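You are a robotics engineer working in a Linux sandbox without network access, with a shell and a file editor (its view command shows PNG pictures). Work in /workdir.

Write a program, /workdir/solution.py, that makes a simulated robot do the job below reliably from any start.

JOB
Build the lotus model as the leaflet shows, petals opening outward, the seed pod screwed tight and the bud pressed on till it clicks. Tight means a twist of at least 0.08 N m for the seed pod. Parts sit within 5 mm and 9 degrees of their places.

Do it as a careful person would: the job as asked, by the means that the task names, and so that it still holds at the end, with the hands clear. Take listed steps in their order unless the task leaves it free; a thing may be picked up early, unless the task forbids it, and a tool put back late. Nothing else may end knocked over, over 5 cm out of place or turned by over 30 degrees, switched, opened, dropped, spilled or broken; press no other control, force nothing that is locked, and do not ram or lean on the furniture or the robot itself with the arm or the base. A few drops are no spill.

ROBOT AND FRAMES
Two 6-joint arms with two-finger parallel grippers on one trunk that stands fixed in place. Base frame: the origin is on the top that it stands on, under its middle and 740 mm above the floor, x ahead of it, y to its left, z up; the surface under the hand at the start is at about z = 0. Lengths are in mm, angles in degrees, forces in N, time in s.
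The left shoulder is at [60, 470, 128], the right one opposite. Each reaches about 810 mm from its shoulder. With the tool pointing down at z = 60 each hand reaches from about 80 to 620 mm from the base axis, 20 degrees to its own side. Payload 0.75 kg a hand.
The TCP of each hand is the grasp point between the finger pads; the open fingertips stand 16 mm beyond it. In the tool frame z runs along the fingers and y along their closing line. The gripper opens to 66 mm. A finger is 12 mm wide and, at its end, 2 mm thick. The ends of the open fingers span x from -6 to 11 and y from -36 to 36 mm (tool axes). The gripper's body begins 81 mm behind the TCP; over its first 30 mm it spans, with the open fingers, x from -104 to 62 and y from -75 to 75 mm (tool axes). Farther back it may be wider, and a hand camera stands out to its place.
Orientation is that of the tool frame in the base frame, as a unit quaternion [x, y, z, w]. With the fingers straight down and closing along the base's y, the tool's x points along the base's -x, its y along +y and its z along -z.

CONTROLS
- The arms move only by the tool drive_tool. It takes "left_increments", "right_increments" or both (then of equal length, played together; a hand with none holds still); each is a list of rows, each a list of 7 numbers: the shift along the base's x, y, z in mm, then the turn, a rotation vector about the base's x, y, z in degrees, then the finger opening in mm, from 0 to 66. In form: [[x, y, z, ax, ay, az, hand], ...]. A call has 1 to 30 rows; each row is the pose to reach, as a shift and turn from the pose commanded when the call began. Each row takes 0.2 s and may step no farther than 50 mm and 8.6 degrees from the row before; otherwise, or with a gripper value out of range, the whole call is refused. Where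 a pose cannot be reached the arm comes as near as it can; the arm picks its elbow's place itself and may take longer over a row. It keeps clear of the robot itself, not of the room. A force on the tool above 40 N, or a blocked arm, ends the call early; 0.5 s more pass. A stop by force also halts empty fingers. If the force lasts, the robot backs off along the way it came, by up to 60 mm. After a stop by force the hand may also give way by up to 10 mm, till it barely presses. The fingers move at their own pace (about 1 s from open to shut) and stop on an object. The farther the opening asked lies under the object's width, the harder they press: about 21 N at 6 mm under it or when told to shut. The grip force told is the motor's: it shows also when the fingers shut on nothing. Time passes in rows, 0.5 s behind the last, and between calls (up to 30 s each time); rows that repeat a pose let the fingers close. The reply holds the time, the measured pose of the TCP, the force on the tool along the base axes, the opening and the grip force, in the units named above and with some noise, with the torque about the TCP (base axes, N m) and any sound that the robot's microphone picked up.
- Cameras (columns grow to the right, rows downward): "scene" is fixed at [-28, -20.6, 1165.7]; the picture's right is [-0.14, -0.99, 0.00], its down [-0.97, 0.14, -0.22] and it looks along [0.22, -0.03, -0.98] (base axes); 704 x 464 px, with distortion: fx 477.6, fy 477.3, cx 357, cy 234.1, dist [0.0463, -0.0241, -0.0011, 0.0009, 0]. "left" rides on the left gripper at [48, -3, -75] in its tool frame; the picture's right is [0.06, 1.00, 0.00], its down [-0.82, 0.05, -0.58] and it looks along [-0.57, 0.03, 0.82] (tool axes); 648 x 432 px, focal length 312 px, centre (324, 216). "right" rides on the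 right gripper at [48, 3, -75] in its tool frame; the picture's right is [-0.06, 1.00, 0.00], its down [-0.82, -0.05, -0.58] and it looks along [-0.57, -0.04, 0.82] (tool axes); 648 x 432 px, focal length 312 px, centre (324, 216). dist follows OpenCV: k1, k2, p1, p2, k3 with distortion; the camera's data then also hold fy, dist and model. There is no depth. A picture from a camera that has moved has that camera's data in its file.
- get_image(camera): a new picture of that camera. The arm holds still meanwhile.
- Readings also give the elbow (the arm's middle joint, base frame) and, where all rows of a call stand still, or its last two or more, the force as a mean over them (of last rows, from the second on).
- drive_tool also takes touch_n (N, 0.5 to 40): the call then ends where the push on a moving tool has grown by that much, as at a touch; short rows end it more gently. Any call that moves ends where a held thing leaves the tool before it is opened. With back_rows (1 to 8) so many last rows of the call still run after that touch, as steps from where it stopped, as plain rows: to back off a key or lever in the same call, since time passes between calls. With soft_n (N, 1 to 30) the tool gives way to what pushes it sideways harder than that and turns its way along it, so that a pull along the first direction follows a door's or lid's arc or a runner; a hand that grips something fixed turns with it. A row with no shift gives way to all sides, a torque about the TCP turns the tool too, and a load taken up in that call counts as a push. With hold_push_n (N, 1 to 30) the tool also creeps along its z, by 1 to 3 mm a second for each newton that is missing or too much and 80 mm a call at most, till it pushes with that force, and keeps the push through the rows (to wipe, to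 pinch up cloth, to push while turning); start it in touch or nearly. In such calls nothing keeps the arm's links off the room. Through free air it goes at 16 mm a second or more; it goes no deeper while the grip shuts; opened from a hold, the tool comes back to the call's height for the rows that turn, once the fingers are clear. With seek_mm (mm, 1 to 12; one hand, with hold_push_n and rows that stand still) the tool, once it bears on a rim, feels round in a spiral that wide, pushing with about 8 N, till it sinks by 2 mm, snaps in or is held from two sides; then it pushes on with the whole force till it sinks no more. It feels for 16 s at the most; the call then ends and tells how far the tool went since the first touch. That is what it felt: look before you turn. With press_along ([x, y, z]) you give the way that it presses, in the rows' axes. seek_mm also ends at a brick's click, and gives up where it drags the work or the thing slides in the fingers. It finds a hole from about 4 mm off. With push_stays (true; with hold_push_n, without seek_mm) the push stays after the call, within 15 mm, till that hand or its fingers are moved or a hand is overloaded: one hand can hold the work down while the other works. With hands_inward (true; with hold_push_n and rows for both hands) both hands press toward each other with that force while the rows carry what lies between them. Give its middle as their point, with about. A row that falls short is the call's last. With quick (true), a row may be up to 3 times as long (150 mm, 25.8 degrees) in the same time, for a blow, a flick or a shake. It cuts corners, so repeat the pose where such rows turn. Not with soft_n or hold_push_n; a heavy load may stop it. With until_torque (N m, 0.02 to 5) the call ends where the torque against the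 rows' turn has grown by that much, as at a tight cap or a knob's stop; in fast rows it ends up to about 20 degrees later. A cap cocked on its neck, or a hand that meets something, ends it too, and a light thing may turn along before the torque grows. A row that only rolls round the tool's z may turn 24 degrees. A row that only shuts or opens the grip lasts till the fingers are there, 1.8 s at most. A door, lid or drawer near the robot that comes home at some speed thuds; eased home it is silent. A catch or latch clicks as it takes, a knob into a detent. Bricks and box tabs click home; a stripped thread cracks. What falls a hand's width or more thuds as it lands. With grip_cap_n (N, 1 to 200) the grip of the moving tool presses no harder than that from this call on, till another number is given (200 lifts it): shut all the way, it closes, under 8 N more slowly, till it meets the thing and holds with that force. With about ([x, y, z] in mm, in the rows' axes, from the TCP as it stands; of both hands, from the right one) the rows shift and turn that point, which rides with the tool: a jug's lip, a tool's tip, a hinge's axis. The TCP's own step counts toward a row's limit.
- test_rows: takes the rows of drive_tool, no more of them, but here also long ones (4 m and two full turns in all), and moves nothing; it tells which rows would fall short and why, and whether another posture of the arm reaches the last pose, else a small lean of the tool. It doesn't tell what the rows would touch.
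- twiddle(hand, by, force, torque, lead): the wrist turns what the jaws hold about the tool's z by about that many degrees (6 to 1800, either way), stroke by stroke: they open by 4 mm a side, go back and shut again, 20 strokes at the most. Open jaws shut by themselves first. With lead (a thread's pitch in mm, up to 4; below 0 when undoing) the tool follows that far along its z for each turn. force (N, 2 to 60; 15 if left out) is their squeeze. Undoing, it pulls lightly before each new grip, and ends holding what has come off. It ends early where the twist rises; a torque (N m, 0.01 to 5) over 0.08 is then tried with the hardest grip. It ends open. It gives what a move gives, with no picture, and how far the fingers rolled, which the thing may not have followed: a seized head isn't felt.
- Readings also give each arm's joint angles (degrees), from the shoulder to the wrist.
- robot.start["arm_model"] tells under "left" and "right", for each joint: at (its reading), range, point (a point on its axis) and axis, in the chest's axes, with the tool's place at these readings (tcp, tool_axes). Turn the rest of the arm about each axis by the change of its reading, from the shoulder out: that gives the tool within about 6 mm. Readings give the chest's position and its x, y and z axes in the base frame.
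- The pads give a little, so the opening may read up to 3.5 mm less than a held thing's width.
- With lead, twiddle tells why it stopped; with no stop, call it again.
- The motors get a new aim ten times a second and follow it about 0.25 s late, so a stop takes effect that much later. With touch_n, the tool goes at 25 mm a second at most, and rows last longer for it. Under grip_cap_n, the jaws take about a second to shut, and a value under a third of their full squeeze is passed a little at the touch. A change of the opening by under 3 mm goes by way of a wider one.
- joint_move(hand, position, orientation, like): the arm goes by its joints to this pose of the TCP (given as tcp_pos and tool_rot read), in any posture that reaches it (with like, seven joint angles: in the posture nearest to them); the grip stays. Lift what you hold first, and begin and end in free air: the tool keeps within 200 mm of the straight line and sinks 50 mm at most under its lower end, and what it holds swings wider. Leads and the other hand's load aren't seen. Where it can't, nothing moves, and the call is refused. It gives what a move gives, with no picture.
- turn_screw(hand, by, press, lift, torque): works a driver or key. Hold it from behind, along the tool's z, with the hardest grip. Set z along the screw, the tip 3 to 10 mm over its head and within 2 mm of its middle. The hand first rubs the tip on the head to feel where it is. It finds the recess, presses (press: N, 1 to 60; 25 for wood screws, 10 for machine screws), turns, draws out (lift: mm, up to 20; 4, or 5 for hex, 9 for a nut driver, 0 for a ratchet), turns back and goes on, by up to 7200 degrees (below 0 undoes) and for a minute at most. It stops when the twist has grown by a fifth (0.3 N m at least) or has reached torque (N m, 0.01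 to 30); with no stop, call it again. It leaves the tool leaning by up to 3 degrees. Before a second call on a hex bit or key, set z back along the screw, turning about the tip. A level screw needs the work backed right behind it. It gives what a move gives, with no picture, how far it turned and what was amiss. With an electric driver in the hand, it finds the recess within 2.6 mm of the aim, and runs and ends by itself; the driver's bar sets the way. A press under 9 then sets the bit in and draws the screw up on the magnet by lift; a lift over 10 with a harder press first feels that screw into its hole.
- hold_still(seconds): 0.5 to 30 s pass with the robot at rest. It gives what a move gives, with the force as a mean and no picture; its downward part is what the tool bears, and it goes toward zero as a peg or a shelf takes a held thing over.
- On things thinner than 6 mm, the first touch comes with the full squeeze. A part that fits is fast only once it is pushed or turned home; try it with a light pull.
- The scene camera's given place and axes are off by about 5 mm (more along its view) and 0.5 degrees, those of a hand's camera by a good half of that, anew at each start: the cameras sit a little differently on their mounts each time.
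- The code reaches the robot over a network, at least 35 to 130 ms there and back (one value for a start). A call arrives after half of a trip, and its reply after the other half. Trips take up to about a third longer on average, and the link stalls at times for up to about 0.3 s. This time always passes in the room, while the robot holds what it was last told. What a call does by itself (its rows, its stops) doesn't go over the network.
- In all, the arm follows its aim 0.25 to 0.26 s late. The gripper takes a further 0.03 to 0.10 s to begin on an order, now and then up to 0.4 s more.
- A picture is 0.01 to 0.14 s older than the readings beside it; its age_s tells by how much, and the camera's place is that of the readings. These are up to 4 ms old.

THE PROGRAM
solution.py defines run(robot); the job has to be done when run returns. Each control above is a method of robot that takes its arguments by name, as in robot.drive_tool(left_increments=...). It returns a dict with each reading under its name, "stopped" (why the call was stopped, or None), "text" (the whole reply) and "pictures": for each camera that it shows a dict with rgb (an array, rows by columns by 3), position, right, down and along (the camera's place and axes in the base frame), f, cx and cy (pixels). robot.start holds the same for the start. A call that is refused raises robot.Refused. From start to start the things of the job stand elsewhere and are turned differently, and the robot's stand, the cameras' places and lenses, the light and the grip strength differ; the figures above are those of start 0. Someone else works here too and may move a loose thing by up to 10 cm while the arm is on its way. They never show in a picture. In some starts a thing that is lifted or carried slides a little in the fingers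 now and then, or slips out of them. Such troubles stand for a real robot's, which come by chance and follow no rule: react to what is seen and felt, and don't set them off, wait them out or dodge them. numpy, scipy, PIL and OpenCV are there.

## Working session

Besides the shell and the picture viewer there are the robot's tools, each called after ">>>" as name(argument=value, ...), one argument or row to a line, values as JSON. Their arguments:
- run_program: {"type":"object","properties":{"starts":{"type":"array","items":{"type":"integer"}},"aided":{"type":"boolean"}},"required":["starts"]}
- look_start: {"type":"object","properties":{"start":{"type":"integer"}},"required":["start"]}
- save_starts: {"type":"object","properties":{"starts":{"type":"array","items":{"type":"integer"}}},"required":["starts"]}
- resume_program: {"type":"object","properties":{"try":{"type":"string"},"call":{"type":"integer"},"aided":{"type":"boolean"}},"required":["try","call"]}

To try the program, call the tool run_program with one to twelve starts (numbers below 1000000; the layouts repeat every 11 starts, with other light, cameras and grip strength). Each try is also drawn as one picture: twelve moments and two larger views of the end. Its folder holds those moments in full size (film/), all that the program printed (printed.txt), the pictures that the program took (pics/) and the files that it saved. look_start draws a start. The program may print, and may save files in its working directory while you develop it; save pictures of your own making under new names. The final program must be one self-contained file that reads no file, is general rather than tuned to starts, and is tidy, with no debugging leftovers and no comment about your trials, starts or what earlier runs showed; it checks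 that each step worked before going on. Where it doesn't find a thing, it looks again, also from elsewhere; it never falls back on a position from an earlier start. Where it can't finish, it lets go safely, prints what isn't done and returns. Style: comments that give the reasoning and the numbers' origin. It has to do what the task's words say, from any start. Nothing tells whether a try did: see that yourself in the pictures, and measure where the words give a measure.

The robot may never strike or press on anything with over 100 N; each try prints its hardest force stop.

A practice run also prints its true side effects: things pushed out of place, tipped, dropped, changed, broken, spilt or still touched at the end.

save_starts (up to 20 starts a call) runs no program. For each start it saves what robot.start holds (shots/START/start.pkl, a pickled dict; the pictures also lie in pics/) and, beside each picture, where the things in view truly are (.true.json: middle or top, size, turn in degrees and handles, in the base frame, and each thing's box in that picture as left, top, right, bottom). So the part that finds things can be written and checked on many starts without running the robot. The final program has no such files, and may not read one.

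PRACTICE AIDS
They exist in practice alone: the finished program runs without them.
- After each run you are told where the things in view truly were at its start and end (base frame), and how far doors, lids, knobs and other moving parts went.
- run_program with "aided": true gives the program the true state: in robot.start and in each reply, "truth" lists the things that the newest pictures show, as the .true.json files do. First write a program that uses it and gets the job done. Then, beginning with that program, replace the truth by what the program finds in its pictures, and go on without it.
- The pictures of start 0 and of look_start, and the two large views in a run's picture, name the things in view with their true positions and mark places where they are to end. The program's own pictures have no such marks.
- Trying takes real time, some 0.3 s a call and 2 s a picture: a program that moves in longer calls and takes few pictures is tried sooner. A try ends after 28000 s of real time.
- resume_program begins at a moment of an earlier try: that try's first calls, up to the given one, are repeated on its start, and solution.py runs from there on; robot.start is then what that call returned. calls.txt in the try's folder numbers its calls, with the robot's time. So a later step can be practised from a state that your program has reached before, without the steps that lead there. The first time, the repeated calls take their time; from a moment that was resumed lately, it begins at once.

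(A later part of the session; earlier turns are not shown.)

```bash
cd /workdir && cat src/70_grasps.py src/75_plan.py
```

```text
# ---------------------------------------------------------------- ways to hold a part

class Grasp:
    """The tool's pose in a part's frame, with the part's width there and the opening to come in with.

    `cost` rates the hold itself; `fitting` rates it for putting the part into the model, None if unfit.
    Grasps of one name differ only by the part's symmetry.
    """

    def __init__(self, name, point, along, closing, down, bite, width, spare, cost, fitting=None, middle=3.1):
        rot = np.c_[np.cross(closing, along), closing, along]
        down = down @ rot
        # The fingertips end at z = 16 and span x = -2 to 8.2; their leading corner passes the point by `bite`.
        lead = np.clip(down[0] / 0.2, -1, 1)
        inward = np.array([-0.6 * lead, 0, -0.8])
        self.tool = pose(point, rot) @ pose(inward * bite / (inward @ down) - [middle + 5.1 * lead, 0, 16])
        self.name, self.point, self.cost, self.fitting = name, point, cost, fitting
        self.width, self.opening = width, min(66, round(width + 2 * spare))


# Where a turned part can be held: the height on it, its width there, the bite, and the least and the
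# greatest lean of the tool from straight down the part's axis.  The first place serves for fitting it.
NECKS = {"leaf": [(54.5, 17.3, 5, 0, 45), (22, 7.8, 6, 90, 150)],
         "stem": [(102.5, 15.8, 6, 0, 45), (45, 12.4, 7, 75, 135)],
         "ring": [(19, 35.6, 12, 0, 30), (6, 24.4, 6, 60, 180)],
         "pod": [(26, 31.7, 8, 0, 135), (4, 19.3, 5, 90, 180)],
         "stalk": [(124, 9.8, 8, 0, 105), (70, 9.8, 6, 60, 120)],
         "bud": [(28.5, 33.2, 8, 0, 135), (4.5, 16.9, 5, 90, 180)]}
# Leans in which a part can be fitted, from, best, to.  A lean above zero lowers the camera, so that it sees
# under the part; the pod is turned about the tool's axis and so has to be held right on it.
FITTING_LEANS = {"leaf": (-30, 0, 45), "stem": (-30, 10, 45), "ring": (-15, 5, 30), "pod": (0, 0, 0),
                 "stalk": (0, 35, 90), "bud": (0, 35, 75)}


def round_grasps(kind):
    low, best, high = FITTING_LEANS[kind]
    for k, (height, width, bite, least, most) in enumerate(NECKS[kind]):
        for lean, yaw in itertools.product(range(-165, 181, 15), range(0, 360, 15)):
            if least <= abs(lean) <= most:
                along = flat(yaw) * math.sin(lean * RAD) - Z * math.cos(lean * RAD)
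                down = unit(along - Z) if abs(lean) <= 45 else along
                fitting = ((lean - best) / 30) ** 2 if k == 0 and low <= lean <= high else None
                yield Grasp("round %d %d %d" % (k, lean, yaw % 60 * (kind == "stem")), Z * height, along, flat(yaw + 90), down, bite,
                            width, 6.5, k + 0.3 * abs(math.sin(2 * lean * RAD)), fitting, 0 if (kind, lean) == ("pod", 0) else 3.1)


def blade_grasps(kind):
    """A lying petal is taken across its width or by its tab.  It is fitted held flat near its tip: only so do the
    fingers keep off its neighbours, and only so does the camera see the slot."""
    blade, leans = BLADES[kind], (-45, -30, -15, 0, 15, 30, 45)
    for share, side in itertools.product((0.45, 0.55, 0.65), (1, -1)):
        rim, normal = blade.cut(share, [1])
        middle, tipward = rim[0] * [1, 0, 1] - normal * blade.THICK / 2, np.cross(Y, normal)
        for lean, face, bite in itertools.product(leans, (1, -1), (3.2, 4.8, 8.5)):
            along = -face * normal * math.cos(lean * RAD) - tipward * math.sin(lean * RAD)
            yield Grasp("across %.2f %d %d %d %.0f" % (share, side, lean, face, bite), middle, along, side * Y, -face * normal, bite,
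                        2 * rim[0, 1], 6, (lean / 40) ** 2 + 10 / bite - 1 + 5 * abs(share - 0.55))
    for lean, side, face, bite in itertools.product(range(-60, 61, 15), (1, -1), (1, -1), (2.5, 5)):
        along = face * X * math.cos(lean * RAD) + Z * math.sin(lean * RAD)
        yield Grasp("tab %d %d %d %.0f" % (side, lean, face, bite), Z * 10, along, side * Y, along, bite, blade.TAB_WIDE, 5.5,
                    1.5 + (lean / 60) ** 2 + 5 / bite - 1)
    for lean, yaw in itertools.product((-40, 0, 40), range(0, 360, 90)):
        along = Z * math.cos(lean * RAD) + flat(yaw + 90) * math.sin(lean * RAD)
        yield Grasp("end %d %d" % (yaw, lean), Z * 6, along, flat(yaw), along, 4.5, blade.TAB_WIDE if yaw % 180 else blade.TAB_THICK, 6.5,
                    (lean / 50) ** 2 + 0.3 * bool(yaw % 180))
    face, normal = blade.cut(0.7, [0])
    for lean, side in itertools.product(range(-60, 61, 15), (1, -1)):
        along = Y * math.sin(lean * RAD) - np.cross(Y, normal) * math.cos(lean * RAD)
        yield Grasp("flat %d %d" % (side, lean), face[0] - normal * blade.THICK / 2, along, side * normal, along, 6, 3, 6.5,
                    0.5, (lean / 35) ** 2)


@functools.lru_cache(None)
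def grasps(kind):
    """All the ways to hold a part in which the open hand stays off it."""
    found, clear = list(round_grasps(kind) if kind in NECKS else blade_grasps(kind)), {}
    for grasp in found:
        if grasp.name not in clear:
            balls = hand_balls(grasp.opening)
            clear[grasp.name] = gaps_to(SHAPES[kind], np.eye(4), apply(grasp.tool, balls[:, :3]), balls[:, 3], 5).min() > 0.8
    return [grasp for grasp in found if clear[grasp.name]]


def hands_clear(between, opening, other_opening, margin=4):
    """Whether two open hands, the second at this pose in the first one's frame, stay apart."""
    if between[2, 2] > 0.3:                    # under about 70 degrees apart their bodies meet
        return False
    ours, theirs = hand_balls(opening), hand_balls(other_opening)
    return (cdist(ours[:, :3], apply(between, theirs[:, :3])) - ours[:, 3:] - theirs[:, 3]).min() > margin


# ---------------------------------------------------------------- planning

class Joint:
    """How a part goes into the model: what carries it, its seats there, and the way that its foot takes.

    `mouth` is the foot's height above the seat where it enters, and `bite` the depth from which it is surely in.
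    The way's points are given from the mouth, and kept in the seat's frame.
    """

    def __init__(self, carrier, seats, mouth, way=((0, 0, 24), (0, 0, 6)), bite=2.2):
        self.carrier, self.seats, self.mouth, self.bite = carrier, seats, mouth, bite
        self.way = [np.add(point, Z * mouth) for point in way]


HOLE_DEPTH, SLOT_DEPTH = 19.6, 12      # as far as the parts go in
JOINTS = {"leaf": Joint("base", [pose((*HOLES["leaf"], BASE_TOP - HOLE_DEPTH))], HOLE_DEPTH, bite=3),
          "stem": Joint("base", [pose((*HOLES["stem"], BASE_TOP - HOLE_DEPTH)) @ turned(Z, 60 * k) for k in range(6)], HOLE_DEPTH),
          "ring": Joint("stem", [pose(Z * HUB_TOP)], POST_TOP - HUB_TOP, [(0, 0, 28), (0, 0, 6)]),
          "pod": Joint("stem", [pose(Z * POST_TOP)], STUD_TOP - POST_TOP, bite=0.8),       # the thread stops it 1.7 mm in
          "large": Joint("stem", [slot @ pose(Z * -SLOT_DEPTH) for slot in SLOTS["large"]], SLOT_DEPTH, [(6, 0, 24), (0, 0, 6)]),
          # The stamens overhang the inner slots, so a small petal comes in aslant.
          "small": Joint("stem", [slot @ pose(Z * -SLOT_DEPTH) for slot in SLOTS["small"]], SLOT_DEPTH, [(10, 0, 28), (3.5, 0, 6)]),
          "stalk": Joint("base", [pose((*HOLES["stalk"], BASE_TOP - HOLE_DEPTH))], HOLE_DEPTH, bite=3),
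          "bud": Joint("stalk", [pose(Z * STALK_SHOULDER)], STALK_TOP - STALK_SHOULDER)}
STAND_OFF, LIFT = 48, 30               # how far back a hand waits and looks; how far a part is lifted straight up
HANDOVER = 5                           # the cost of passing a part from hand to hand
MEETING_TURNS = np.array([spin(Z * yaw) @ spin(X * tilt) @ spin(Y * roll)
                          for yaw in (0, -30, 30) for tilt in (0, -25, 25) for roll in range(0, 360, 30)])
MEETING_PLACES = np.array(list(itertools.product((220, 310, 400), (-200, -100, 0, 100, 200), (150, 240))), float)


class Planner:
    """Finds the chain of grasps that takes one kind of part from where it is into the model."""

    def __init__(self, room, kind):
        self.room, self.kind, self.joint = room, kind, JOINTS[kind]
        self.carrier = room.the(self.joint.carrier)
        taken = [thing.pose[:2, 3] for thing in room.things if thing.kind == kind and thing.holder is self.carrier]
        seats = [seat for seat in self.joint.seats if all(norm(seat[:2, 3] - at) > 7 for at in taken)]
        spins = range(0, 360, 15) if kind in NECKS and kind != "stem" else (0,)
        self.seats = np.array([seat @ turned(Z, yaw) for seat in seats for yaw in spins])
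        self.rated = {}
        # A part that stands askew in its seat is out of the way by the time it is fitted anew.
        self.astray = [thing for thing in room.things if thing.kind == kind and not thing.holder and thing.middle[2] > 30]

    def fittings(self, arm, held, grasp):
        """The cost of each free seat for this arm, with the part at the pose `held` in its hand."""
        if grasp.fitting is None:
            return np.full(len(self.seats), np.inf)
        places, back = self.carrier.place() @ self.seats, inverse(held)
        costs = grasp.fitting + self.room.postures(arm, places @ back, grasp.opening - 3, skip=self.astray, margin=1.0)
        for k in np.flatnonzero(np.isfinite(costs)):
            above = places[k] @ pose(self.joint.way[0]) @ back
            costs[k] += self.room.postures(arm, [above], grasp.width, (self.kind, held), self.astray)[0] / 2
        return costs

    def best_seat(self, arm, held, grasp):
        """The easiest seat from which the hand also gets out again, with its cost."""
        costs = self.fittings(arm, held, grasp)
        for k in np.argsort(costs)[:np.isfinite(costs).sum()]:
            joints = arm.joints_for(self.carrier.place() @ self.seats[k] @ inverse(held))
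            if self.room.way_out(arm, joints, grasp.opening - 3, STAND_OFF, self.astray, 0.5):
                return costs[k], self.seats[k]
        return np.inf, None

    def finish_cost(self, arm, grasp):
        if (arm, grasp.name) not in self.rated:
            self.rated[arm, grasp.name] = self.best_seat(arm, inverse(grasp.tool), grasp)[0]
        return self.rated[arm, grasp.name]

    def meeting(self, giver, held, hold, grasp):
        """Where the giver can offer the part for this grasp of the other hand: (cost, the giver's joint angles)."""
        taker, between = self.room.partner(giver), held @ grasp.tool
        # The line from wrist to wrist is laid about along the line from shoulder to shoulder.
        across = unit(Z - between[:3, 2])
        aside = unit(np.cross(across, between[:3, 2] + 0.01 * X + 0.02 * Y))
        tools = np.tile(np.eye(4), (len(MEETING_PLACES), len(MEETING_TURNS), 1, 1))
        tools[..., :3, :3] = MEETING_TURNS @ np.array([giver.side * aside, -giver.side * across, -np.cross(aside, across)])
        tools[..., :3, 3] = MEETING_PLACES[:, None]
        tools = tools.reshape(-1, 4, 4)
        ours, theirs = giver.joints_for(tools), taker.joints_for(tools @ between)
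        waiting = taker.joints_for(tools @ between @ pose(Z * -STAND_OFF))
        costs = (strain(ours) + strain(theirs) + strain(waiting) / 2 + strain(giver.joints_for(tools @ pose(Z * -STAND_OFF))) / 2
                 + np.nan_to_num(abs(ours - giver.joints).max(1) + abs(theirs[:, 5])) / 200 + tools[:, 2, 3] / 300
                 + ramp(np.linalg.norm(tools[:, :2, 3] - self.room.the("base").middle[:2], axis=1), 190, 110))    # not over the model
        best = np.argsort(costs)[:min(60, np.isfinite(costs).sum())]
        for arm, joints, opening, load in ((giver, ours, hold.opening, (self.kind, held)), (taker, theirs, grasp.opening, None),
                                           (taker, waiting, grasp.opening, None)):
            if len(best):
                best = best[self.room.clearance(arm, joints[best], opening, load) > 18]
        return (costs[best[0]] / 2, ours[best[0]]) if len(best) else (np.inf, None)

    def relay(self, giver, held, hold, further=True):
        """The best next handover: (cost to the end, the other hand's grasp, the giver's joint angles).

        If the other hand can't fit the part, it holds it for the giver to take it anew.
        """
        taker, best = self.room.partner(giver), (np.inf, None, None)
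        fitting = [(HANDOVER + grasp.cost + self.finish_cost(taker, grasp), grasp, False) for grasp in grasps(self.kind)]
        passing = [(2 * HANDOVER + grasp.cost, grasp, True) for grasp in grasps(self.kind) if further]
        tries = 0
        for cost, grasp, again in sorted(fitting + passing, key=lambda option: option[0]):
            if cost + 2 >= best[0] or tries > (6 if best[1] else 30):
                break
            if hands_clear(held @ grasp.tool, hold.opening, grasp.opening):
                if again:
                    if grasp.name not in self.rated.setdefault(taker, {}):
                        self.rated[taker][grasp.name] = self.relay(taker, inverse(grasp.tool), grasp, further=False)[0]
                    cost += self.rated[taker][grasp.name] - HANDOVER
                if cost < best[0]:
                    tries += 1
                    extra, joints = self.meeting(giver, held, hold, grasp)
                    best = min(best, (cost + extra, grasp, joints), key=lambda option: option[0])
        return best

    def picks(self, arm, thing, skip, margin):
        """The grasps by which this arm can take the part up, with their costs."""
        found = []
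        for opening, group in itertools.groupby(sorted(grasps(self.kind), key=lambda grasp: grasp.opening), lambda grasp: grasp.opening):
            group = list(group)
            tools = thing.place() @ np.array([grasp.tool for grasp in group])
            costs = self.room.postures(arm, tools, opening, skip=skip, margin=margin)
            for failed in self.room.mishaps:
                alike = ramp(np.einsum("nij,ij->n", tools[:, :3, :3], failed[:3, :3]), 2.6, 3)      # within 35 degrees
                costs += (1.5 + 4 * alike) * (np.linalg.norm(tools[:, :3, 3] - failed[:3, 3], axis=1) < 30)
            tools[:, 2, 3] += LIFT
            costs += strain(arm.joints_for(tools)) / 2
            found += [(cost + grasp.cost, grasp) for cost, grasp in zip(costs, group) if np.isfinite(cost)]
        return found

    def first_step(self, things):
        """Which of these parts to take up, and how: (arm, part, grasp, what the fingers may brush)."""
        light = [thing for thing in self.room.things if thing.kind in BLADES and thing.holder is None]
        for brushed, margin in (([], 0.8), (light, -1.0)):
            options = []
            for arm in self.room.arms:
                partner = self.room.partner(arm)
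                passed = min(min(self.finish_cost(each, grasp) for grasp in grasps(self.kind)) + count * HANDOVER
                             for each, count in ((partner, 1), (arm, 2)))
                options += [(cost + min(self.finish_cost(arm, grasp), passed), cost, arm, thing, grasp)
                            for thing in things for cost, grasp in self.picks(arm, thing, [thing] + brushed, margin)]
            best, tries = (np.inf, None), 0
            for hope, cost, arm, thing, grasp in sorted(options, key=lambda option: option[0]):
                if hope + 2.5 >= best[0] or tries > (3 if best[1] else 25):
                    break
                if self.room.way_out(arm, arm.joints_for(thing.place() @ grasp.tool), grasp.opening, STAND_OFF, brushed, margin):
                    onward = self.finish_cost(arm, grasp)
                    if onward > HANDOVER + 3:
                        onward, tries = min(onward, self.relay(arm, inverse(grasp.tool), grasp)[0]), tries + 1
                    best = min(best, (cost + onward, (arm, thing, grasp, brushed)), key=lambda option: option[0])
            if best[1]:
                DEBUG('plan', best[1][0].name, best[1][1].middle.round(), best[1][2].name, cost=best[0], brushed=len(brushed))
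                return best[1]
        raise Failed("no way was found to take up the %s" % NAMES[self.kind])
```

```bash
cd /workdir && cat src/80_hands.py
```

```text
# ---------------------------------------------------------------- handling the parts

class Lost(Failed):
    """The pictures do not show a part where it should be."""

    def __init__(self, thing):
        super().__init__("the %s is not where it was" % NAMES[thing.kind])
        self.thing = thing


BORNE_OUT = 0.45                       # right poses get a support of 0.55 to 0.95, wrong ones seldom as much as this
WIDE, NEAR = COARSE[1:] + (0.6,), COARSE[3:] + (0.6,)
# How far a pose may be off (x, y, z, turns).  In the hand a part slides along the pads and swivels between them.
LYING, IN_HAND, STEADY = [4, 4, 1.5, 3, 3, 4], [2, 1, 2, 4, 8, 4], [0.7, 0.5, 0.7, 2, 3, 2]
SLIPS = np.array([(0, 0, 0, 0, 0, 0), (0, 0, 0, 0, 7, 0), (0, 0, 0, 0, -7, 0), (0, 0, 6, 0, 0, 0), (0, 0, 2, 0, 18, 0),
                  (0, 0, 2, 0, -18, 0), (0, 0, 4, 0, 35, 0), (0, 0, 4, 0, -35, 0)], float)
EMPTY = 1.2                            # fingers that shut further hold nothing: a petal keeps them 2.8 mm apart


class Hands:
    """Takes parts up, passes them on and lets them go, each time by sight."""

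    def __init__(self, room):
        self.room, self.link = room, room.link

    def sight(self, thing, views, spread, slips=SLIPS[:1], loose=()):
        """Fits a part to pictures, from further first guesses if it fits badly; tells whether they bear it out."""
        if isinstance(thing.holder, Arm) and thing.holder.opening < EMPTY:
            raise Lost(thing)
        first, fits = thing.pose, []
        for slip in slips:
            thing.pose = turned_about(first, FINGERTIPS, slip)
            fit({thing: spread}, views, self.room.things, WIDE, loose=loose)
            fits.append((thing.support - 0.03 * slip.any(), thing.pose))
            if thing.support > 0.72:
                break
        thing.support, thing.pose = max(fits, key=lambda option: option[0])
        DEBUG('  sight', thing.kind, [round(each[0], 2) for each in fits], moved=moved(thing, first))
        DEBUG_VIEW('sight ' + thing.kind, views, [thing], self.room.things)
        if thing.support < BORNE_OUT:
            thing.pose = first
        return thing.support >= BORNE_OUT

    def approach(self, arm, thing, grasp, brushed):
        """Brings the open fingers round the part, after a look from close by."""
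        room = self.room

        def way_in(length):
            path = room.way_out(arm, arm.joints_for(thing.place() @ grasp.tool), grasp.opening, length, brushed, -1.5)
            if path is None:
                raise Failed("no room to reach the %s" % NAMES[thing.kind])
            return path[-1]

        arm.gap = max(grasp.opening, 50)                 # wide open, the fingers hide less
        room.travel(arm, way_in(STAND_OFF), rest=2)
        # In the other hand it is turned as that hand saw it, but the two arms' ideas of a place differ by up to 3 mm.
        if not self.sight(thing, [self.link.look(arm)], [2.5, 2.5, 2.5, 2, 2, 2] if thing.holder else LYING):
            raise Lost(thing)
        goal, near = thing.place() @ grasp.tool, arm.tool_at(way_in(26))
        arm.gap = grasp.opening
        arm.slide(near, speed=0.4, rest=2)
        arm.settle(near, FINGERTIPS, (2, 3, 2), 2)
        arm.slide(goal, speed=0.2, free=False)
        off = arm.settle(goal, FINGERTIPS, (1.5, 1.0, 2), 4)
        DEBUG('  at grasp', off, twist_between(goal, arm.tool))
        if off > 2.5:
            raise Failed("the fingers did not get round the %s" % NAMES[thing.kind])

    def close_on(self, arm, thing, grasp):
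        """Shuts the fingers; they draw the part to their middle and square it up."""
        arm.relax(0)
        DEBUG('  gripped', grasp.name, opening=arm.opening, width=grasp.width)
        if not max(EMPTY, grasp.width - 6) < arm.opening < grasp.width + 4:
            arm.grip(grasp.opening)
            raise Failed("the fingers did not close on the %s" % NAMES[thing.kind])
        thing.pass_to(arm)
        point, closing = apply(thing.pose, grasp.point), thing.pose[:3, :3] @ grasp.tool[:3, 1]
        thing.pose, thing.grasp = turned_about(thing.pose, point, np.r_[-point * Y, np.cross(closing, Y) / RAD]), grasp

    def pick(self, arm, thing, grasp, brushed):
        self.room.park(self.room.partner(arm))
        self.room.mishaps.append(thing.place() @ grasp.tool)        # struck out again once it has worked
        self.approach(arm, thing, grasp, brushed)
        self.close_on(arm, thing, grasp)
        arm.slide(shifted(arm.tool, Z * LIFT), rest=2)
        self.sight(thing, [self.link.look(arm)], IN_HAND, SLIPS)
        self.room.mishaps.pop()

    def hand_over(self, giver, thing, grasp, joints):
        room, taker, hold = self.room, self.room.partner(giver), thing.grasp
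        if room.clearance(giver, joints, giver.opening, room.load(giver), other=taker)[0] < 20:
            room.park(taker)
        room.travel(giver, joints, rest=2)
        giver.relax()
        self.sight(thing, [self.link.look(giver)], IN_HAND, SLIPS)
        if not hands_clear(thing.pose @ grasp.tool, hold.opening, grasp.opening, 2):
            raise Failed("the %s has shifted in the hand" % NAMES[thing.kind])
        CHECKPOINT('offer', self)
        self.approach(taker, thing, grasp, [])
        self.close_on(taker, thing, grasp)
        giver.grip(hold.opening)
        giver.slide(giver.tool @ pose(Z * -STAND_OFF), rest=2)
        views = [self.link.look(taker), self.link.look(giver)]
        self.sight(thing, views, IN_HAND, SLIPS, loose=views[1:])

    def draw_back(self, arm):
        """Takes an open hand straight out from between the parts."""
        for margin in (0.5, -1.5, -np.inf):
            path = self.room.way_out(arm, arm.joints, arm.opening, STAND_OFF, margin=margin)
            if path:
                return arm.follow(path, 0.25, rest=2)
        raise Failed("the %s hand can't draw back" % arm.name)

    def let_go(self, arm, thing, holder):
        """Opens the fingers a little and draws them back."""
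        arm.relax()
        arm.grip(thing.grasp.opening - 3)
        thing.pass_to(holder)
        self.draw_back(arm)

    def set_down(self, arm, thing):
        """Puts a part on a free piece of the table, as low and as upright as it can be held."""
        room, shape = self.room, thing.shape
        spots = np.array([(x, y * arm.side, 0.0) for x in range(140, 460, 35) for y in range(0, 560, 35)])
        others = np.vstack([apply(each.place(), each.shape.skin(12)[0]) for each in room.things if each is not thing])
        free = np.minimum(cKDTree(others[:, :2]).query(spots[:, :2])[0], 75)
        spots = spots[np.argsort(np.linalg.norm(spots - (280, 260 * arm.side, 0), axis=1) / 12 - free)[:6]]
        tools, costs = [], []
        for spot, yaw, pitch in itertools.product(spots, range(0, 360, 45), range(-30, 76, 15)):
            held = hand_pose(spot * 0, yaw, pitch) @ thing.pose
            middle, lowest = apply(held, shape.centre), apply(held, shape.corners)[..., 2].min()
            tools.append(hand_pose(spot - middle * [1, 1, 0] + Z * (room.table + 2.5 - lowest), yaw, pitch))
            costs.append((middle[2] - lowest) / 10 if thing.kind in BLADES else angle_between(held[:3, 2], Z) / 4)
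        above = np.array([shifted(tool, Z * LIFT) for tool in tools])
        costs += room.postures(arm, tools, thing.grasp.opening) + room.postures(arm, above, arm.opening, room.load(arm), margin=8)
        if not np.isfinite(costs).any():
            raise Failed("no place was found to set the %s down" % NAMES[thing.kind])
        room.park(room.partner(arm))
        room.travel(arm, arm.joints_for(above[np.argmin(costs)]))
        arm.slide(tools[np.argmin(costs)], speed=0.15, free=False)
        self.let_go(arm, thing, None)


# ---------------------------------------------------------------- putting a part in

# A mouth catches a part from about 1 mm off, while sight errs by 0.4 mm and a move by 0.7 mm.  So the first
# pecks aim at its middle, and later ones go round it in case sight is further off.
PECKS = [0 * X] * 3 + [1.1 * flat(90 + 144 * k) for k in range(5)] + [0 * X] + [2 * flat(90 + 154 * k) for k in range(7)]
PLAY = [0.3, 0.3, 0.4, 1.2, 1.2, 1.5]  # how a stem or stalk moves in its hole
SEATED = [1, 1, 2.5, 4, 4, 4]
TIGHT = 0.11                           # N m: the 0.08 asked for, and a margin for the motors' rough sense of torque
POD_REACH = 522                        # with the fingers straight down over the stem an arm gives out at about 550 mm


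def sits_right(thing):
    """Well within the 5 mm and 9 degrees that the job allows."""
    off = inverse(thing.seat) @ thing.pose
    turn = norm(turn_of(off[:3, :3])) if thing.kind in BLADES else angle_between(off[:3, 2], Z)
    DEBUG('  sits', thing.kind, thing.support, thing.seen, off[:3, 3], turn_of(off[:3, :3]))
    return norm(off[:3, 3]) < 3.5 and turn < 7.5


class Fitting:
    """One attempt to put a held part into its seat, while the other hand's camera watches from the side."""

    def __init__(self, hands, arm, thing, seat):
        self.hands, self.room, self.link = hands, hands.room, hands.link
        self.arm, self.thing, self.seat, self.joint = arm, thing, seat, JOINTS[thing.kind]
        self.base, self.carrier = self.room.the("base"), self.room.the(self.joint.carrier)
        self.riders = [other for other in self.room.things if other.holder is self.carrier and other.kind == "pod"]
        self.watcher, self.shift = None, np.zeros(3)
        self.drag = self.way_nearer() if thing.kind == "stem" else 0 * X

    def tool_for(self, foot):
        """The tool's pose that puts the part upright with its foot at this point of the seat's frame."""
        return self.carrier.place() @ self.seat @ pose(foot) @ inverse(self.thing.pose)

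    def foot(self):
        """Where the part's foot is, in the seat's frame."""
        return (inverse(self.carrier.place() @ self.seat) @ self.thing.place())[:3, 3]

    def way_nearer(self):
        """How to shift the base, by 40 mm at most, so that an arm can screw the pod on from straight above."""
        hole = (self.base.pose @ self.seat)[:3, 3]
        rim = apply(self.base.pose, lathe([(100, 6), (100, 20)], 96, squash=0.76).reshape(-1, 3))
        shifts = np.array([0 * X] + [length * flat(angle) for length in (10, 20, 30, 40) for angle in range(90, 271, 15)])
        free = self.room.gaps(rim + shifts[:, None], np.zeros(len(rim)), [each for each in self.room.things if self.base in each.carriers()])
        far = cdist((hole + shifts)[:, :2], [arm.shoulder[:2] for arm in self.room.arms]).min(1)
        costs = np.maximum(far - POD_REACH, 0) + 0.3 * np.linalg.norm(shifts, axis=1) + shifts.any(1) * (5 + 25 * ramp(free, 6, 2))
        return shifts[costs.argmin()]

    def take_places(self):
        """The working hand goes above the seat, and the other to where it sees the part come down."""
        arm, room, thing, other = self.arm, self.room, self.thing, self.room.partner(self.arm)
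        room.park(other)
        room.travel(arm, arm.joints_for(self.tool_for(self.joint.way[0])))
        at_mouth, seated = (arm.joints_for(self.tool_for(Z * height)) for height in (self.joint.mouth, 0))
        last = arm.joints_for(shifted(arm.tool_at(seated), self.drag))
        busy = [at_mouth, arm.joints, seated, last] + (room.way_out(arm, last, 44, STAND_OFF, margin=-np.inf) or [])[-1:]
        if thing.kind == "pod":
            busy += [np.r_[joints[:5], roll] for joints in (seated, busy[-1]) for roll in range(-165, 166, 30)]
        where, points = arm.tool_at(at_mouth) @ thing.pose, thing.shape.skin(4)[0]
        low = points[points[:, 2] < 16]
        points = np.vstack([low[::max(1, len(low) // 20)], thing.shape.probes[thing.shape.probes[:, 2] < 60]])
        face = where[:3, :3] @ BLADES[thing.kind].cut(0.4, [0])[1] if thing.kind in BLADES else None
        post = room.lookout(other, apply(where, points), busy, face)
        DEBUG('lookout', post, drag=self.drag)
        if post is not None:
            self.watcher, other.gap = other, 66
            room.travel(other, post)
        self.link.drive({each: [each.joints - each.sag(each.joints)] * 3 for each in room.arms}, free=False)

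    def look(self):
        views = [self.link.look(arm) for arm in (self.arm, self.watcher) if arm]
        for view in views[1:]:
            view.shift = self.shift
        return views

    def watch(self, views, spread, shifted_by=0.7, rounds=NEAR):
        """Fits part and model to the same pictures, so that the arms' and the cameras' errors drop out."""
        model = {self.carrier: PLAY, self.base: np.multiply([1, 1, 0.6, 0.1, 0.1, 0.6], shifted_by)}
        spreads = {self.thing: spread, **model} if spread else model
        firsts = [thing.pose for thing in spreads]
        fit(spreads, views, self.room.things, rounds, self.riders, views[1:])
        self.shift = views[-1].shift
        DEBUG('  watch', *['%.2f' % thing.support for thing in spreads], foot=self.foot(), held=moved(list(spreads)[0], firsts[0]), base=moved(self.base, firsts[-1])[[0, 1, 2, 5]], shift=self.shift.round(1))
        DEBUG_VIEW('watch ' + self.thing.kind, views, list(spreads), self.room.things)
        # The glossy base shows few edges, and much of it is often hidden.
        if self.carrier.support < (0.33 if self.carrier is self.base else BORNE_OUT):
            for thing, first in zip(spreads, firsts):
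                thing.pose = first
            raise Lost(self.carrier)

    def locate(self):
        """The part may have slid on the way here, and the model may have been moved."""
        views = self.look()
        self.watch(views, None, 4, COARSE)
        if not self.hands.sight(self.thing, views, IN_HAND, SLIPS, views[1:]):
            raise Lost(self.thing)
        self.watch(views, STEADY)

    def follow(self):
        """Like locate, for a part that has only been touched."""
        views = self.look()
        self.hands.sight(self.thing, views, IN_HAND, SLIPS[:3], views[1:])
        self.watch(views, STEADY)
        if self.thing.support < BORNE_OUT - 0.1:
            raise Lost(self.thing)

    def move(self, *feet, **options):
        return self.arm.slide(*[self.tool_for(foot) for foot in feet], speed=0.08, **options)

    def is_in(self, depth):
        foot = self.foot()
        return foot[2] < self.joint.mouth - depth and norm(foot[:2]) < 2

    def enter(self):
        """Pecks at the mouth, lightly and without sliding on it, till the part goes in."""
        mouth, poise = self.joint.mouth, self.joint.way[-1]
        for count, aim in enumerate(PECKS):
            self.move(aim + poise, rest=1)
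            if count % 2 or not count or self.thing.kind in BLADES:
                self.follow()
            self.move(aim + Z * (mouth + 2), aim + Z * (mouth - 4.5), free=False)
            DEBUG('  peck', count, aim[:2], felt=self.foot())
            if self.foot()[2] < mouth - self.joint.bite / 2:
                self.follow()
                if self.is_in(self.joint.bite) and (self.thing.kind in ("pod", "bud") or self.push_home()):
                    return
            self.withdraw(2)
        raise Failed("the %s would not go in" % NAMES[self.thing.kind])

    def withdraw(self, height):
        """Straight up, till the foot is that high above the mouth."""
        rise = self.joint.mouth + height - self.foot()[2]
        if rise > 3:
            self.arm.slide(shifted(self.arm.tool, Z * rise), speed=0.1, free=False)

    def push_home(self):
        """The parts slide in freely, so a few newtons will do."""
        self.move(Z * -1.5, free=False)
        for _ in range(3):
            self.follow()
            if self.is_in(self.joint.mouth - 1.6):
                return True
            self.arm.lean_on(self.tool_for(Z * max(-1, self.foot()[2] - 4)))
        return False

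    def click_home(self):
        """Presses harder by some 4 N at a time, up to about 35 N."""
        self.move(Z * -1, free=False)
        for _ in range(9):
            DEBUG('  pressing', self.foot(), self.link.heard)
            if "click" in self.link.heard:
                return
            self.arm.lean_on(self.tool_for(Z * (self.foot()[2] - 3)))
        if "click" not in self.link.heard:
            raise Failed("the bud did not click")

    def screw_home(self):
        """Turns the pod down in strokes of the wrist, some eight of 300 degrees, and then tightens it."""
        arm, thing = self.arm, self.thing
        for stroke in range(16):
            aims = [np.r_[arm.aim[:5], each[5]] for each in arm.paced([np.r_[arm.joints[:5], 150]])]
            stopped = self.link.drive({arm: aims}, free=False, may_stop=True, until_torque=0.06)["stopped"]
            DEBUG('  stroke', stroke, arm.joints[5], self.foot(), arm.opening)
            if stopped:
                self.watch(self.look(), STEADY, 1.5, WIDE)
                if self.is_in(self.joint.mouth - 1.5):
                    break
            arm.relax(44, grip_cap_n=200)
            thing.pass_to(self.carrier)
            arm.follow([np.r_[arm.joints[:5], -150]], rest=1)
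            self.watch(self.look(), [0.5, 0.5, 1, 1, 1, 0.1], 1.5)
            if not self.is_in(self.joint.bite):
                raise Lost(thing)
            upright = self.carrier.place() @ pose(thing.pose[:3, 3])
            goal = min((upright @ turned(Z, yaw) @ thing.grasp.tool for yaw in range(360)), key=lambda tool: -tool[:3, 0] @ arm.tool[:3, 0])
            arm.settle(goal, FINGERTIPS, (0.9, 1.5, 1.5), 4)
            arm.relax(0, grip_cap_n=8)
            thing.pass_to(arm)
            thing.pose = shifted(thing.pose, -apply(thing.pose, thing.grasp.point) * Y)
        else:
            raise Failed("the seed pod does not come down on its thread")
        CHECKPOINT('snug', self)
        for _ in range(3):
            reply = self.link.call("twiddle", hand=arm.name, by=60, force=15, torque=TIGHT, lead=1.0)
            DEBUG('  twiddle', reply['stopped'])
            arm.forget_aim()
            arm.grip(44, grip_cap_n=200)
            if "rose to the torque" in str(reply["stopped"]):
                return
        raise Failed("the seed pod does not get tight")

    def run(self):
        """Tells whether the pictures show the part in its seat afterwards."""
        arm, thing = self.arm, self.thing
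        self.take_places()
        CHECKPOINT('hover', self)
        self.locate()
        self.link.heard = ""
        try:
            self.enter()
            if thing.kind == "bud":
                self.click_home()
        except Failed:
            self.withdraw(4)
            self.move(self.joint.way[0])
            raise
        if thing.kind == "pod":
            self.screw_home()
        if self.drag.any():
            start = arm.tool
            arm.slide(shifted(start, self.drag), speed=0.08, free=False)
            self.base.pose = shifted(self.base.pose, (arm.tool - start)[:3, 3] * [1, 1, 0])
        self.hands.let_go(arm, thing, self.carrier)
        thing.pose = thing.seat = self.seat
        self.watch(self.look(), SEATED, 4 if self.drag.any() or thing.kind == "pod" else 1.5, WIDE)
        return sits_right(thing) and thing.support > BORNE_OUT
```

```bash
cd /workdir && cat src/90_job.py; cat dev.py; cat build.py; cat exp/full.py; cat exp/dry.py
```

```text
# ---------------------------------------------------------------- the job

ORDER = ["leaf", "stem", "ring", "pod"] + ["large"] * 6 + ["small"] * 6 + ["stalk", "bud"]       # as on the leaflet
TALL = ("base", "leaf", "stem", "stalk")
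TABLE = np.array([(0, -680, 0), (660, 680, 150)])


def less(kinds, things):
    """The list of kinds with one entry struck out for each of the things."""
    return list((collections.Counter(kinds) - collections.Counter(thing.kind for thing in things)).elements())


class Builder:
    def __init__(self, robot):
        self.link = Link(robot)
        self.room = Room(self.link)
        self.hands = Hands(self.room)
        self.doubted = []               # mounted parts that are to be looked at from all sides

    def mounted(self):
        return [thing for thing in self.room.things if thing.seat is not None]

    def undone(self):
        return less(ORDER, self.mounted())

    def missing(self):
        """The kinds of the parts whose place is not known."""
        return less(["base"] + ORDER, self.room.things)

    def find(self, views, low, high):
        things = self.room.things
        for tall in (True, False):
            wanted = [kind for kind in self.missing() if (kind in TALL) == tall]
            if wanted:
                things += search(wanted, views, things, np.maximum(low, TABLE[0]), np.minimum(high, [*TABLE[1, :2], 150 if tall else 80]))
        DEBUG('found; missing', self.missing())

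    def take_stock(self):
        room, views = self.room, survey(self.link)
        points = calibrate(room.arms, views)
        for arm in room.arms:
            arm.white = table_colour([view for view in views if view.arm is arm])
        room.things.append(find_leaflet(points, views))
        room.things += search(["left tray", "right tray", *TALL], views, room.things, *TABLE)
        self.find(views, *TABLE)
        # The table stands in a corner of the room, and the trays keep their places on it.
        trays = np.array([thing.pose[:3, 3] for thing in room.things if "tray" in thing.kind])
        room.table, room.right_wall, room.back_wall = trays[:, 2].mean(), trays[:, 1].min() - 405, trays[:, 0].mean() + 400
        DEBUG('stock', *['%s %s %.2f' % (t.kind, t.middle.round().astype(int).tolist(), t.support) for t in room.things[3:]])

    def tour(self, arm, stops):
        """Pictures from those of the joint angles that the arm can get to."""
        room, views = self.room, []
        room.park(room.partner(arm))
        if not room.held_by(arm):
            arm.gap = 66
        for joints in stops:
            if within_range(joints) and room.clearance(arm, joints, 66, room.load(arm), other=room.partner(arm))[0] > 14:
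                room.travel(arm, joints, rest=2)
                views.append(self.link.look(arm))
        return views

    def photograph(self, spot, distance, count):
        """Pictures of a spot from several sides, by the free hand that gets round it best."""
        tours = [(arm, self.room.viewpoints(arm, spot, distance, count)) for arm in self.room.arms if not self.room.held_by(arm)]
        return self.tour(*max(tours, key=lambda option: len(option[1]) - norm(option[0].shoulder - spot) / 300))

    def look_for(self, spot):
        """Looks for the missing parts round a spot: a part that is moved or falls stays within some 100 mm."""
        spot = np.clip(spot * [1, 1, 0], (100, -560, 0), (520, 560, 0))
        self.find(self.photograph(spot, 290, 5), spot - [170, 170, 0], spot + 170)

    def look_everywhere(self):
        views = [view for arm in self.room.arms for view in self.tour(arm, [arm.joints_for(mirrored(arm, *place)) for place in SURVEY])]
        self.find(views, *TABLE)
        if self.missing() and self.room.the("base"):
            self.look_for(self.room.the("base").middle)

    def inspect(self, things):
        """Looks at the model from all sides; those of the things that don't sit right count as loose or missing again."""
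        room, base = self.room, self.room.the("base")
        views = self.photograph(base.middle + Z * 60, 300, 5)
        model = [thing for thing in room.things if base in thing.carriers()]
        posts = {thing: PLAY for thing in model if thing.holder is base and thing not in things}
        fit({base: [5, 5, 2, 0.3, 0.3, 3], **posts}, views, room.things, COARSE + (0.6,))
        DEBUG('inspect base', base.support)
        if base.support < 0.4:
            rest = [thing for thing in room.things if thing not in model]
            for found in search(["base"], views, rest, base.middle * [1, 1, 0] - [220, 220, 0], base.middle + [220, 220, 40]):
                # Once parts stand in its holes, its two ends are told apart by how it lay before.
                flip = 180 * (len(model) > 1 and found.pose[:3, 0] @ base.pose[:3, 0] < 0)
                base.pose = found.pose @ turned(Z, flip)
                fit({base: [3, 3, 1, 0.3, 0.3, 2], **posts}, views, room.things, WIDE)
            if base.support < 0.4:
                raise Failed("the base was not found again")
        for thing in sorted(things, key=lambda each: ORDER.index(each.kind)):
            thing.pose = thing.seat
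            fit({thing: SEATED}, best_views(views, thing, room.things, 3) or views, room.things, WIDE)
            DEBUG_VIEW('inspect %s %d' % (thing.kind, things.index(thing)), best_views(views, thing, room.things, 2), [thing], room.things)
            bears_others = any(other.holder is thing for other in model)
            if thing.support < 0.33 and thing.seen > 40 and not bears_others:
                room.things.remove(thing)
            elif not sits_right(thing) and thing.support > 0.55 and not bears_others:
                thing.pass_to(None)
        self.doubted = []
        if self.missing():
            self.find(views, base.middle * [1, 1, 0] - [220, 220, 0], base.middle + 220)

    def loose(self, kind):
        return [thing for thing in self.room.things if thing.kind == kind and thing.seat is None]

    def mount(self, kind):
        room = self.room
        if not self.loose(kind) or not room.the("base"):
            self.look_everywhere()
        loose = self.loose(kind)
        if not loose or not room.the("base"):
            raise Failed("the %s was not found" % NAMES[kind if room.the("base") else "base"])
        planner = Planner(room, kind)
        thing = next((thing for thing in loose if thing.holder), None)
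        if thing is None:
            arm, thing, grasp, brushed = planner.first_step(loose)
            self.hands.pick(arm, thing, grasp, brushed)
        for _ in range(4):
            arm = thing.holder
            cost, seat = planner.best_seat(arm, thing.pose, thing.grasp)
            onward, grasp, joints = planner.relay(arm, thing.pose, thing.grasp) if cost > HANDOVER + 3 else (np.inf, None, None)
            DEBUG('next', arm.name, fit=cost, relay=onward, grasp=grasp and grasp.name, at=grasp and arm.tool_at(joints)[:3, 3].round())
            if onward < cost:
                self.hands.hand_over(arm, thing, grasp, joints)
            elif seat is not None:
                if not Fitting(self.hands, arm, thing, seat).run():
                    self.doubted.append(thing)
                return
        raise Failed("the %s can't be fitted as it is held" % NAMES[kind])

    def recover(self, lost, start_afresh):
        """Gets the hands clear, finds out what they still hold, and looks again for what has gone astray."""
        room, astray = self.room, []
        for thing in room.things:
            if isinstance(thing.holder, Thing) and thing.seat is None:       # left between two strokes
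                thing.pass_to(None)
        for arm in sorted(room.arms, key=lambda each: room.held_by(each) is not None):
            thing = room.held_by(arm)
            arm.relax(0 if thing else max(arm.gap, arm.opening + 10), grip_cap_n=200)
            if thing and arm.opening < EMPTY:
                thing.pass_to(None)
                astray.append(thing)
            elif thing and (start_afresh or thing is lost):
                self.hands.set_down(arm, thing)
                astray.append(thing)
            elif not thing and room.clearance(arm, arm.joints, arm.opening, other=room.partner(arm))[0] < 15:
                self.hands.draw_back(arm)
        if lost and (lost.kind == "base" or lost.seat is not None):
            self.inspect([thing for thing in self.mounted() if thing is lost])
        elif lost and lost not in astray:
            astray.append(lost)
        for thing in astray:
            room.things.remove(thing)
            self.look_for(thing.middle)

    def build(self):
        """Mounts part after part, and at the end looks the whole model over."""
        in_a_row, checks = 0, 2
        for _ in range(70):
            CHECKPOINT('before_%s' % (self.undone() + ['end'])[0], self)
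            try:
                if self.doubted:
                    self.inspect(self.doubted)
                elif self.undone():
                    self.mount(self.undone()[0])
                    in_a_row = 0
                elif checks:
                    checks -= 1
                    self.inspect(self.mounted())
                    checks *= bool(self.undone())
                else:
                    return
            except Failed as trouble:
                DEBUG('TROUBLE', trouble, trace=True)
                in_a_row += 1
                if in_a_row > 9:
                    raise
                with contextlib.suppress(Failed):       # the next attempt shows what is still amiss
                    self.recover(trouble.thing if isinstance(trouble, Lost) else None, in_a_row % 3 == 0)

    def stand_back(self):
        """Sets down whatever is still held and takes both hands away from the model."""
        for arm in self.room.arms:
            with contextlib.suppress(Failed):
                if self.room.held_by(arm):
                    self.hands.set_down(arm, self.room.held_by(arm))
        for arm in self.room.arms * 2:                  # one may have to wait for the other
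            with contextlib.suppress(Failed):
                self.room.park(arm)


def run(robot):
    builder = Builder(robot)
    try:
        builder.take_stock()
        builder.build()
    except Failed as trouble:
        print("Stopped: %s." % trouble)
    finally:
        builder.stand_back()
    undone = collections.Counter(builder.undone())
    print("Not mounted: " + ", ".join("%s (%d)" % (NAMES[kind], count) for kind, count in undone.items()) if undone else "The lotus is built.")

# ======================= development only
import pickle as _pk, time as _time, os as _os, traceback as _tb
np.set_printoptions(precision=2, suppress=True, linewidth=170)
_REC = None; _LOG = None
def DEBUG(tag, *a, trace=False, **k):
    if trace: k['where'] = ' < '.join('%s:%d' % (f.name, f.lineno) for f in _tb.extract_tb(_sys.exc_info()[2])[::-1][:5])
    t = '%4d %5.0f' % (_REC.n, _REC.t) if _REC else ''
    print(t, tag, *[np.round(x, 2) if isinstance(x, (float, np.floating)) else x for x in a], *['%s=%s' % (n, np.round(v, 2) if isinstance(v, (float, np.floating)) else v) for n, v in k.items()], flush=True, file=_LOG)
class Recorder:
    def __init__(s, robot):
        global _REC, _LOG
        _LOG = open('log.txt', 'w')
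        s._r = robot; s.start = robot.start; s.Refused = robot.Refused; s.n = 0; s.t = robot.start.get('time', 0); _REC = s
        s._f = open('rec.pkl', 'wb'); _pk.dump(robot.start, s._f); s.truth = robot.start.get('truth'); s.seen = set(robot.start)
    def __getattr__(s, name):
        def f(**kw):
            r = getattr(s._r, name)(**kw); s.n += 1; s.t = r.get('time', s.t); s.truth = r.get('truth', s.truth)
            o = {k: v for k, v in r.items() if k != 'text'}
            if 'pictures' in o: o['pictures'] = {c: dict(p, rgb=cv2.imencode('.png', p['rgb'], [cv2.IMWRITE_PNG_COMPRESSION, 1])[1]) for c, p in o['pictures'].items()}
            _pk.dump((name, kw, o), s._f); s._f.flush()
            extra = {k: v for k, v in r.items() if k not in s.seen and k not in ('taken', 'truth', 'pictures') and 'allow a turn' not in k and 'mean force' not in k and 'so far' not in k}
            if extra or r['stopped']: DEBUG('   reply', name, r['stopped'], extra)
            return r
        return f
def checkpoint(name, obj):
    _publish()
    link = obj.link if hasattr(obj, 'link') else obj; r = link.robot; link.robot = None
    _os.makedirs('ck', exist_ok=True); _pk.dump((_REC.n, obj), open(name + '.ck', 'wb')); link.robot = r
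class _U(_pk.Unpickler):
    def find_class(s, m, n): return globals()[n] if n in globals() and isinstance(globals()[n], type) else super().find_class(m, n)
def restore(path, robot=None):
    n, obj = _U(open(path, 'rb')).load(); link = obj.link if hasattr(obj, 'link') else obj; link.robot = robot
    if robot is not None: robot.n = n
    return obj
import sys as _sys, types as _types
def _publish():
    m = _sys.modules.setdefault('S', _types.ModuleType('S'))
    for k, v in list(globals().items()):
        if isinstance(v, type) and v.__module__ in (__name__, 'S'): v.__module__ = 'S'; setattr(m, k, v)

def records(run):
    f = open('/workdir/runs/%s/rec.pkl' % run, 'rb'); start = _pk.load(f)
    def gen():
        while True:
            try: name, kw, r = _pk.load(f)
            except EOFError: return
            yield name, kw, r
    return start, gen()
def unpack(r):
    if 'pictures' in r: r = dict(r, pictures={c: dict(p, rgb=cv2.imdecode(p['rgb'], 1)) for c, p in r['pictures'].items()})
    return r
class Replay:
    class Refused(Exception): pass
    def __init__(s, run): s.start, s.g = records(run); s.n = 0
    def __getattr__(s, name):
        def f(**kw):
            n, k, r = next(s.g); s.n += 1
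            assert n == name, (s.n, n, name)
            return unpack(r)
        return f
def all_views(run, link, first=0, skip=0):
    """views of a recorded run with the calibration of link; dict call number -> View"""
    start, g = records(run); out = {}
    for a in link.arms: a.read(start)
    for n, (name, kw, r) in enumerate(g, first + 1):
        if 'left_tcp_pos' in r:
            for a in link.arms: a.read(r)
        if name == 'get_image' and kw['camera'] != 'scene' and n > skip:
            a = link.arms[HANDS.index(kw['camera'])]; out[n] = View(a, unpack(r)['pictures'][a.name]); out[n].truth = r.get('truth')
    return out

class Fake:
    """replays the first n calls of a run, then moves ideally and repeats the last picture"""
    class Refused(Exception): pass
    def __init__(s, run, n): s.rp = Replay(run); s.start = s.rp.start; s.left = n; s.last = s.start; s.pic = dict(s.start['pictures']); s.moved = False; s.aim = {}; s.width = {h: 0 for h in HANDS}
    def __getattr__(s, name):
        def f(**kw):
            if s.left > 0:
                s.left -= 1; r = getattr(s.rp, name)(**kw)
                if 'left_tcp_pos' in r: s.last = r
                return r
            if name == 'get_image': return dict(stopped=None, pictures=s.pic)
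            r = dict(s.last); r['stopped'] = None; r['text'] = ''; s.moved = True
            for h in HANDS:
                rows = kw.get(h + '_increments')
                if rows:
                    sh = np.array([60, 470 if h == 'left' else -470, 128.]); j = np.array(r[h + '_joint angles'])[READ_SLOTS] * READ_SIGNS[h]; A = Arm.__new__(Arm); A.shoulder = sh; A.extra_friction = 0; T0 = chain(sh, s.aim.get(h, j - A.sag(j)))[0]; prev = T0
                    for row in rows:
                        T = nudged(T0, np.array(row[:6])); d = twist_between(prev, T); prev = T
                        assert norm(d[:3]) <= 50 and norm(d[3:]) <= 8.6, d
                        s.aim[h] = unchain(sh, T); to = s.aim[h] + A.sag(j); j = np.clip(j, to - A.friction(j), to + A.friction(j)); T = chain(sh, j)[0]
                    q = np.zeros(7); q[READ_SLOTS] = j * READ_SIGNS[h]
                    r.update({h + '_joint angles': list(q), h + '_tcp_pos': list(T[:3, 3]), h + '_tool_rot': list(Rotation.from_matrix(T[:3, :3]).as_quat()), h + '_opening': rows[-1][6] or s.width[h]})
                    r['time'] += 0.2 * len(rows) + 0.5
            s.last = r; return r
        return f

_LAST = {}; NOVIEW = False
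def DEBUG_FIT(things, views, normal, shifts):
    _LAST['shifts'] = shifts
    c = np.linalg.inv(normal)
    for i, t in enumerate(things): t.doubt = np.sqrt(np.diag(c))[6 * i:6 * i + 6]
def moved(thing, first):
    at = FINGERTIPS if isinstance(thing.holder, Arm) else apply(first, thing.shape.centre)
    return np.r_[apply(thing.pose @ inverse(first), at) - at, twist_between(first, thing.pose)[3:]].round(1)
def DEBUG_VIEW(tag, view, things, others=()):
    if _REC is None: return
    if isinstance(view, list): return [DEBUG_VIEW(tag + ' ' + v.arm.name[0], v, things, others) for v in view]
    if NOVIEW: return
    im = cv2.resize(view.rgb, None, fx=2, fy=2, interpolation=cv2.INTER_CUBIC)
    for th in things:
        T = shifted(th.place(view), view.shift * (view.arm not in th.carriers())); p, a, k = th.shape.outline(apply(inverse(T), view.eye), 1.5); P = apply(T, p)
        ok = view.frames(P); ok[ok] = unhidden(view.eye, (P + 2 * unit(view.eye - P))[ok], blockers(view, [o for o in others if o is not th]))
        for q, kk in zip(view.project(P[ok]) * 2 + .5, k[ok]): im[int(q[1] + .5):int(q[1] + 2.5), int(q[0] + .5):int(q[0] + 2.5)] = [(255, 0, 0), (0, 0, 255), (0, 255, 255)][kk]
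    _os.makedirs('dv', exist_ok=True); cv2.imwrite('dv/%04d_%s.jpg' % (_REC.n, tag.replace(' ', '_')), im[..., ::-1], [cv2.IMWRITE_JPEG_QUALITY, 88])
def CHECKPOINT(name, obj):
    if _REC: checkpoint('ck/%04d_%s' % (_REC.n, name), obj)

_run = run
def dev_run(robot):
    import resource
    robot = Recorder(robot)
    try: _run(robot)
    except Exception: _tb.print_exc(file=_LOG); print(_tb.format_exc()[-300:])
    DEBUG('END', cpu=_time.process_time(), mb=resource.getrusage(0).ru_maxrss // 1024)
run = dev_run
_recover = Builder.recover
def _logged(s, *a):
    try: _recover(s, *a)
    except Failed as e: DEBUG('TROUBLE in recover', e, trace=True); raise
Builder.recover = _logged

VERBOSE = False
def DEBUG_FIND(*a, **k):
    if VERBOSE: DEBUG(*a, **k)
import sys, glob, re
src=''.join(open(f).read() for f in sorted(glob.glob('/workdir/src/*.py')))
arg=sys.argv[1] if len(sys.argv)>1 else None
if arg=='final':
    src=re.sub(r'(?m)^\s*(DEBUG\w*|CHECKPOINT)\(.*\n','',src)
    open('/workdir/solution.py','w').write(src.rstrip()+'\n')
else:
    dev=src+open('/workdir/dev.py').read()
    open('/workdir/exp/S.py','w').write(dev)
    if arg: open('/workdir/solution.py','w').write(dev+open(arg).read())

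import runpy,sys,os
os.makedirs('/tmp/dry',exist_ok=True); os.chdir('/tmp/dry')
g=runpy.run_path('/workdir/solution.py'); G=g['run'].__globals__
real=G['fit']; fake=G['Fake'](sys.argv[1],int(sys.argv[2]))
def fit(spreads,views,others,rounds=(),riders=(),loose=(),**k):
    if fake.left>0 or not fake.moved: return real(spreads,views,others,rounds,riders,loose,**k)
    for t in list(spreads)+list(riders): t.support,t.seen=.9,200
G['fit']=fit; G['DEBUG_VIEW']=lambda *a,**k:0
close=G['Hands'].close_on
def close_on(s,arm,thing,grasp): fake.width[arm.name]=grasp.width-1; close(s,arm,thing,grasp)
G['Hands'].close_on=close_on
G["Fitting"].screw_home=lambda s:0; G["Fitting"].click_home=lambda s:0
G["run"](fake)
```

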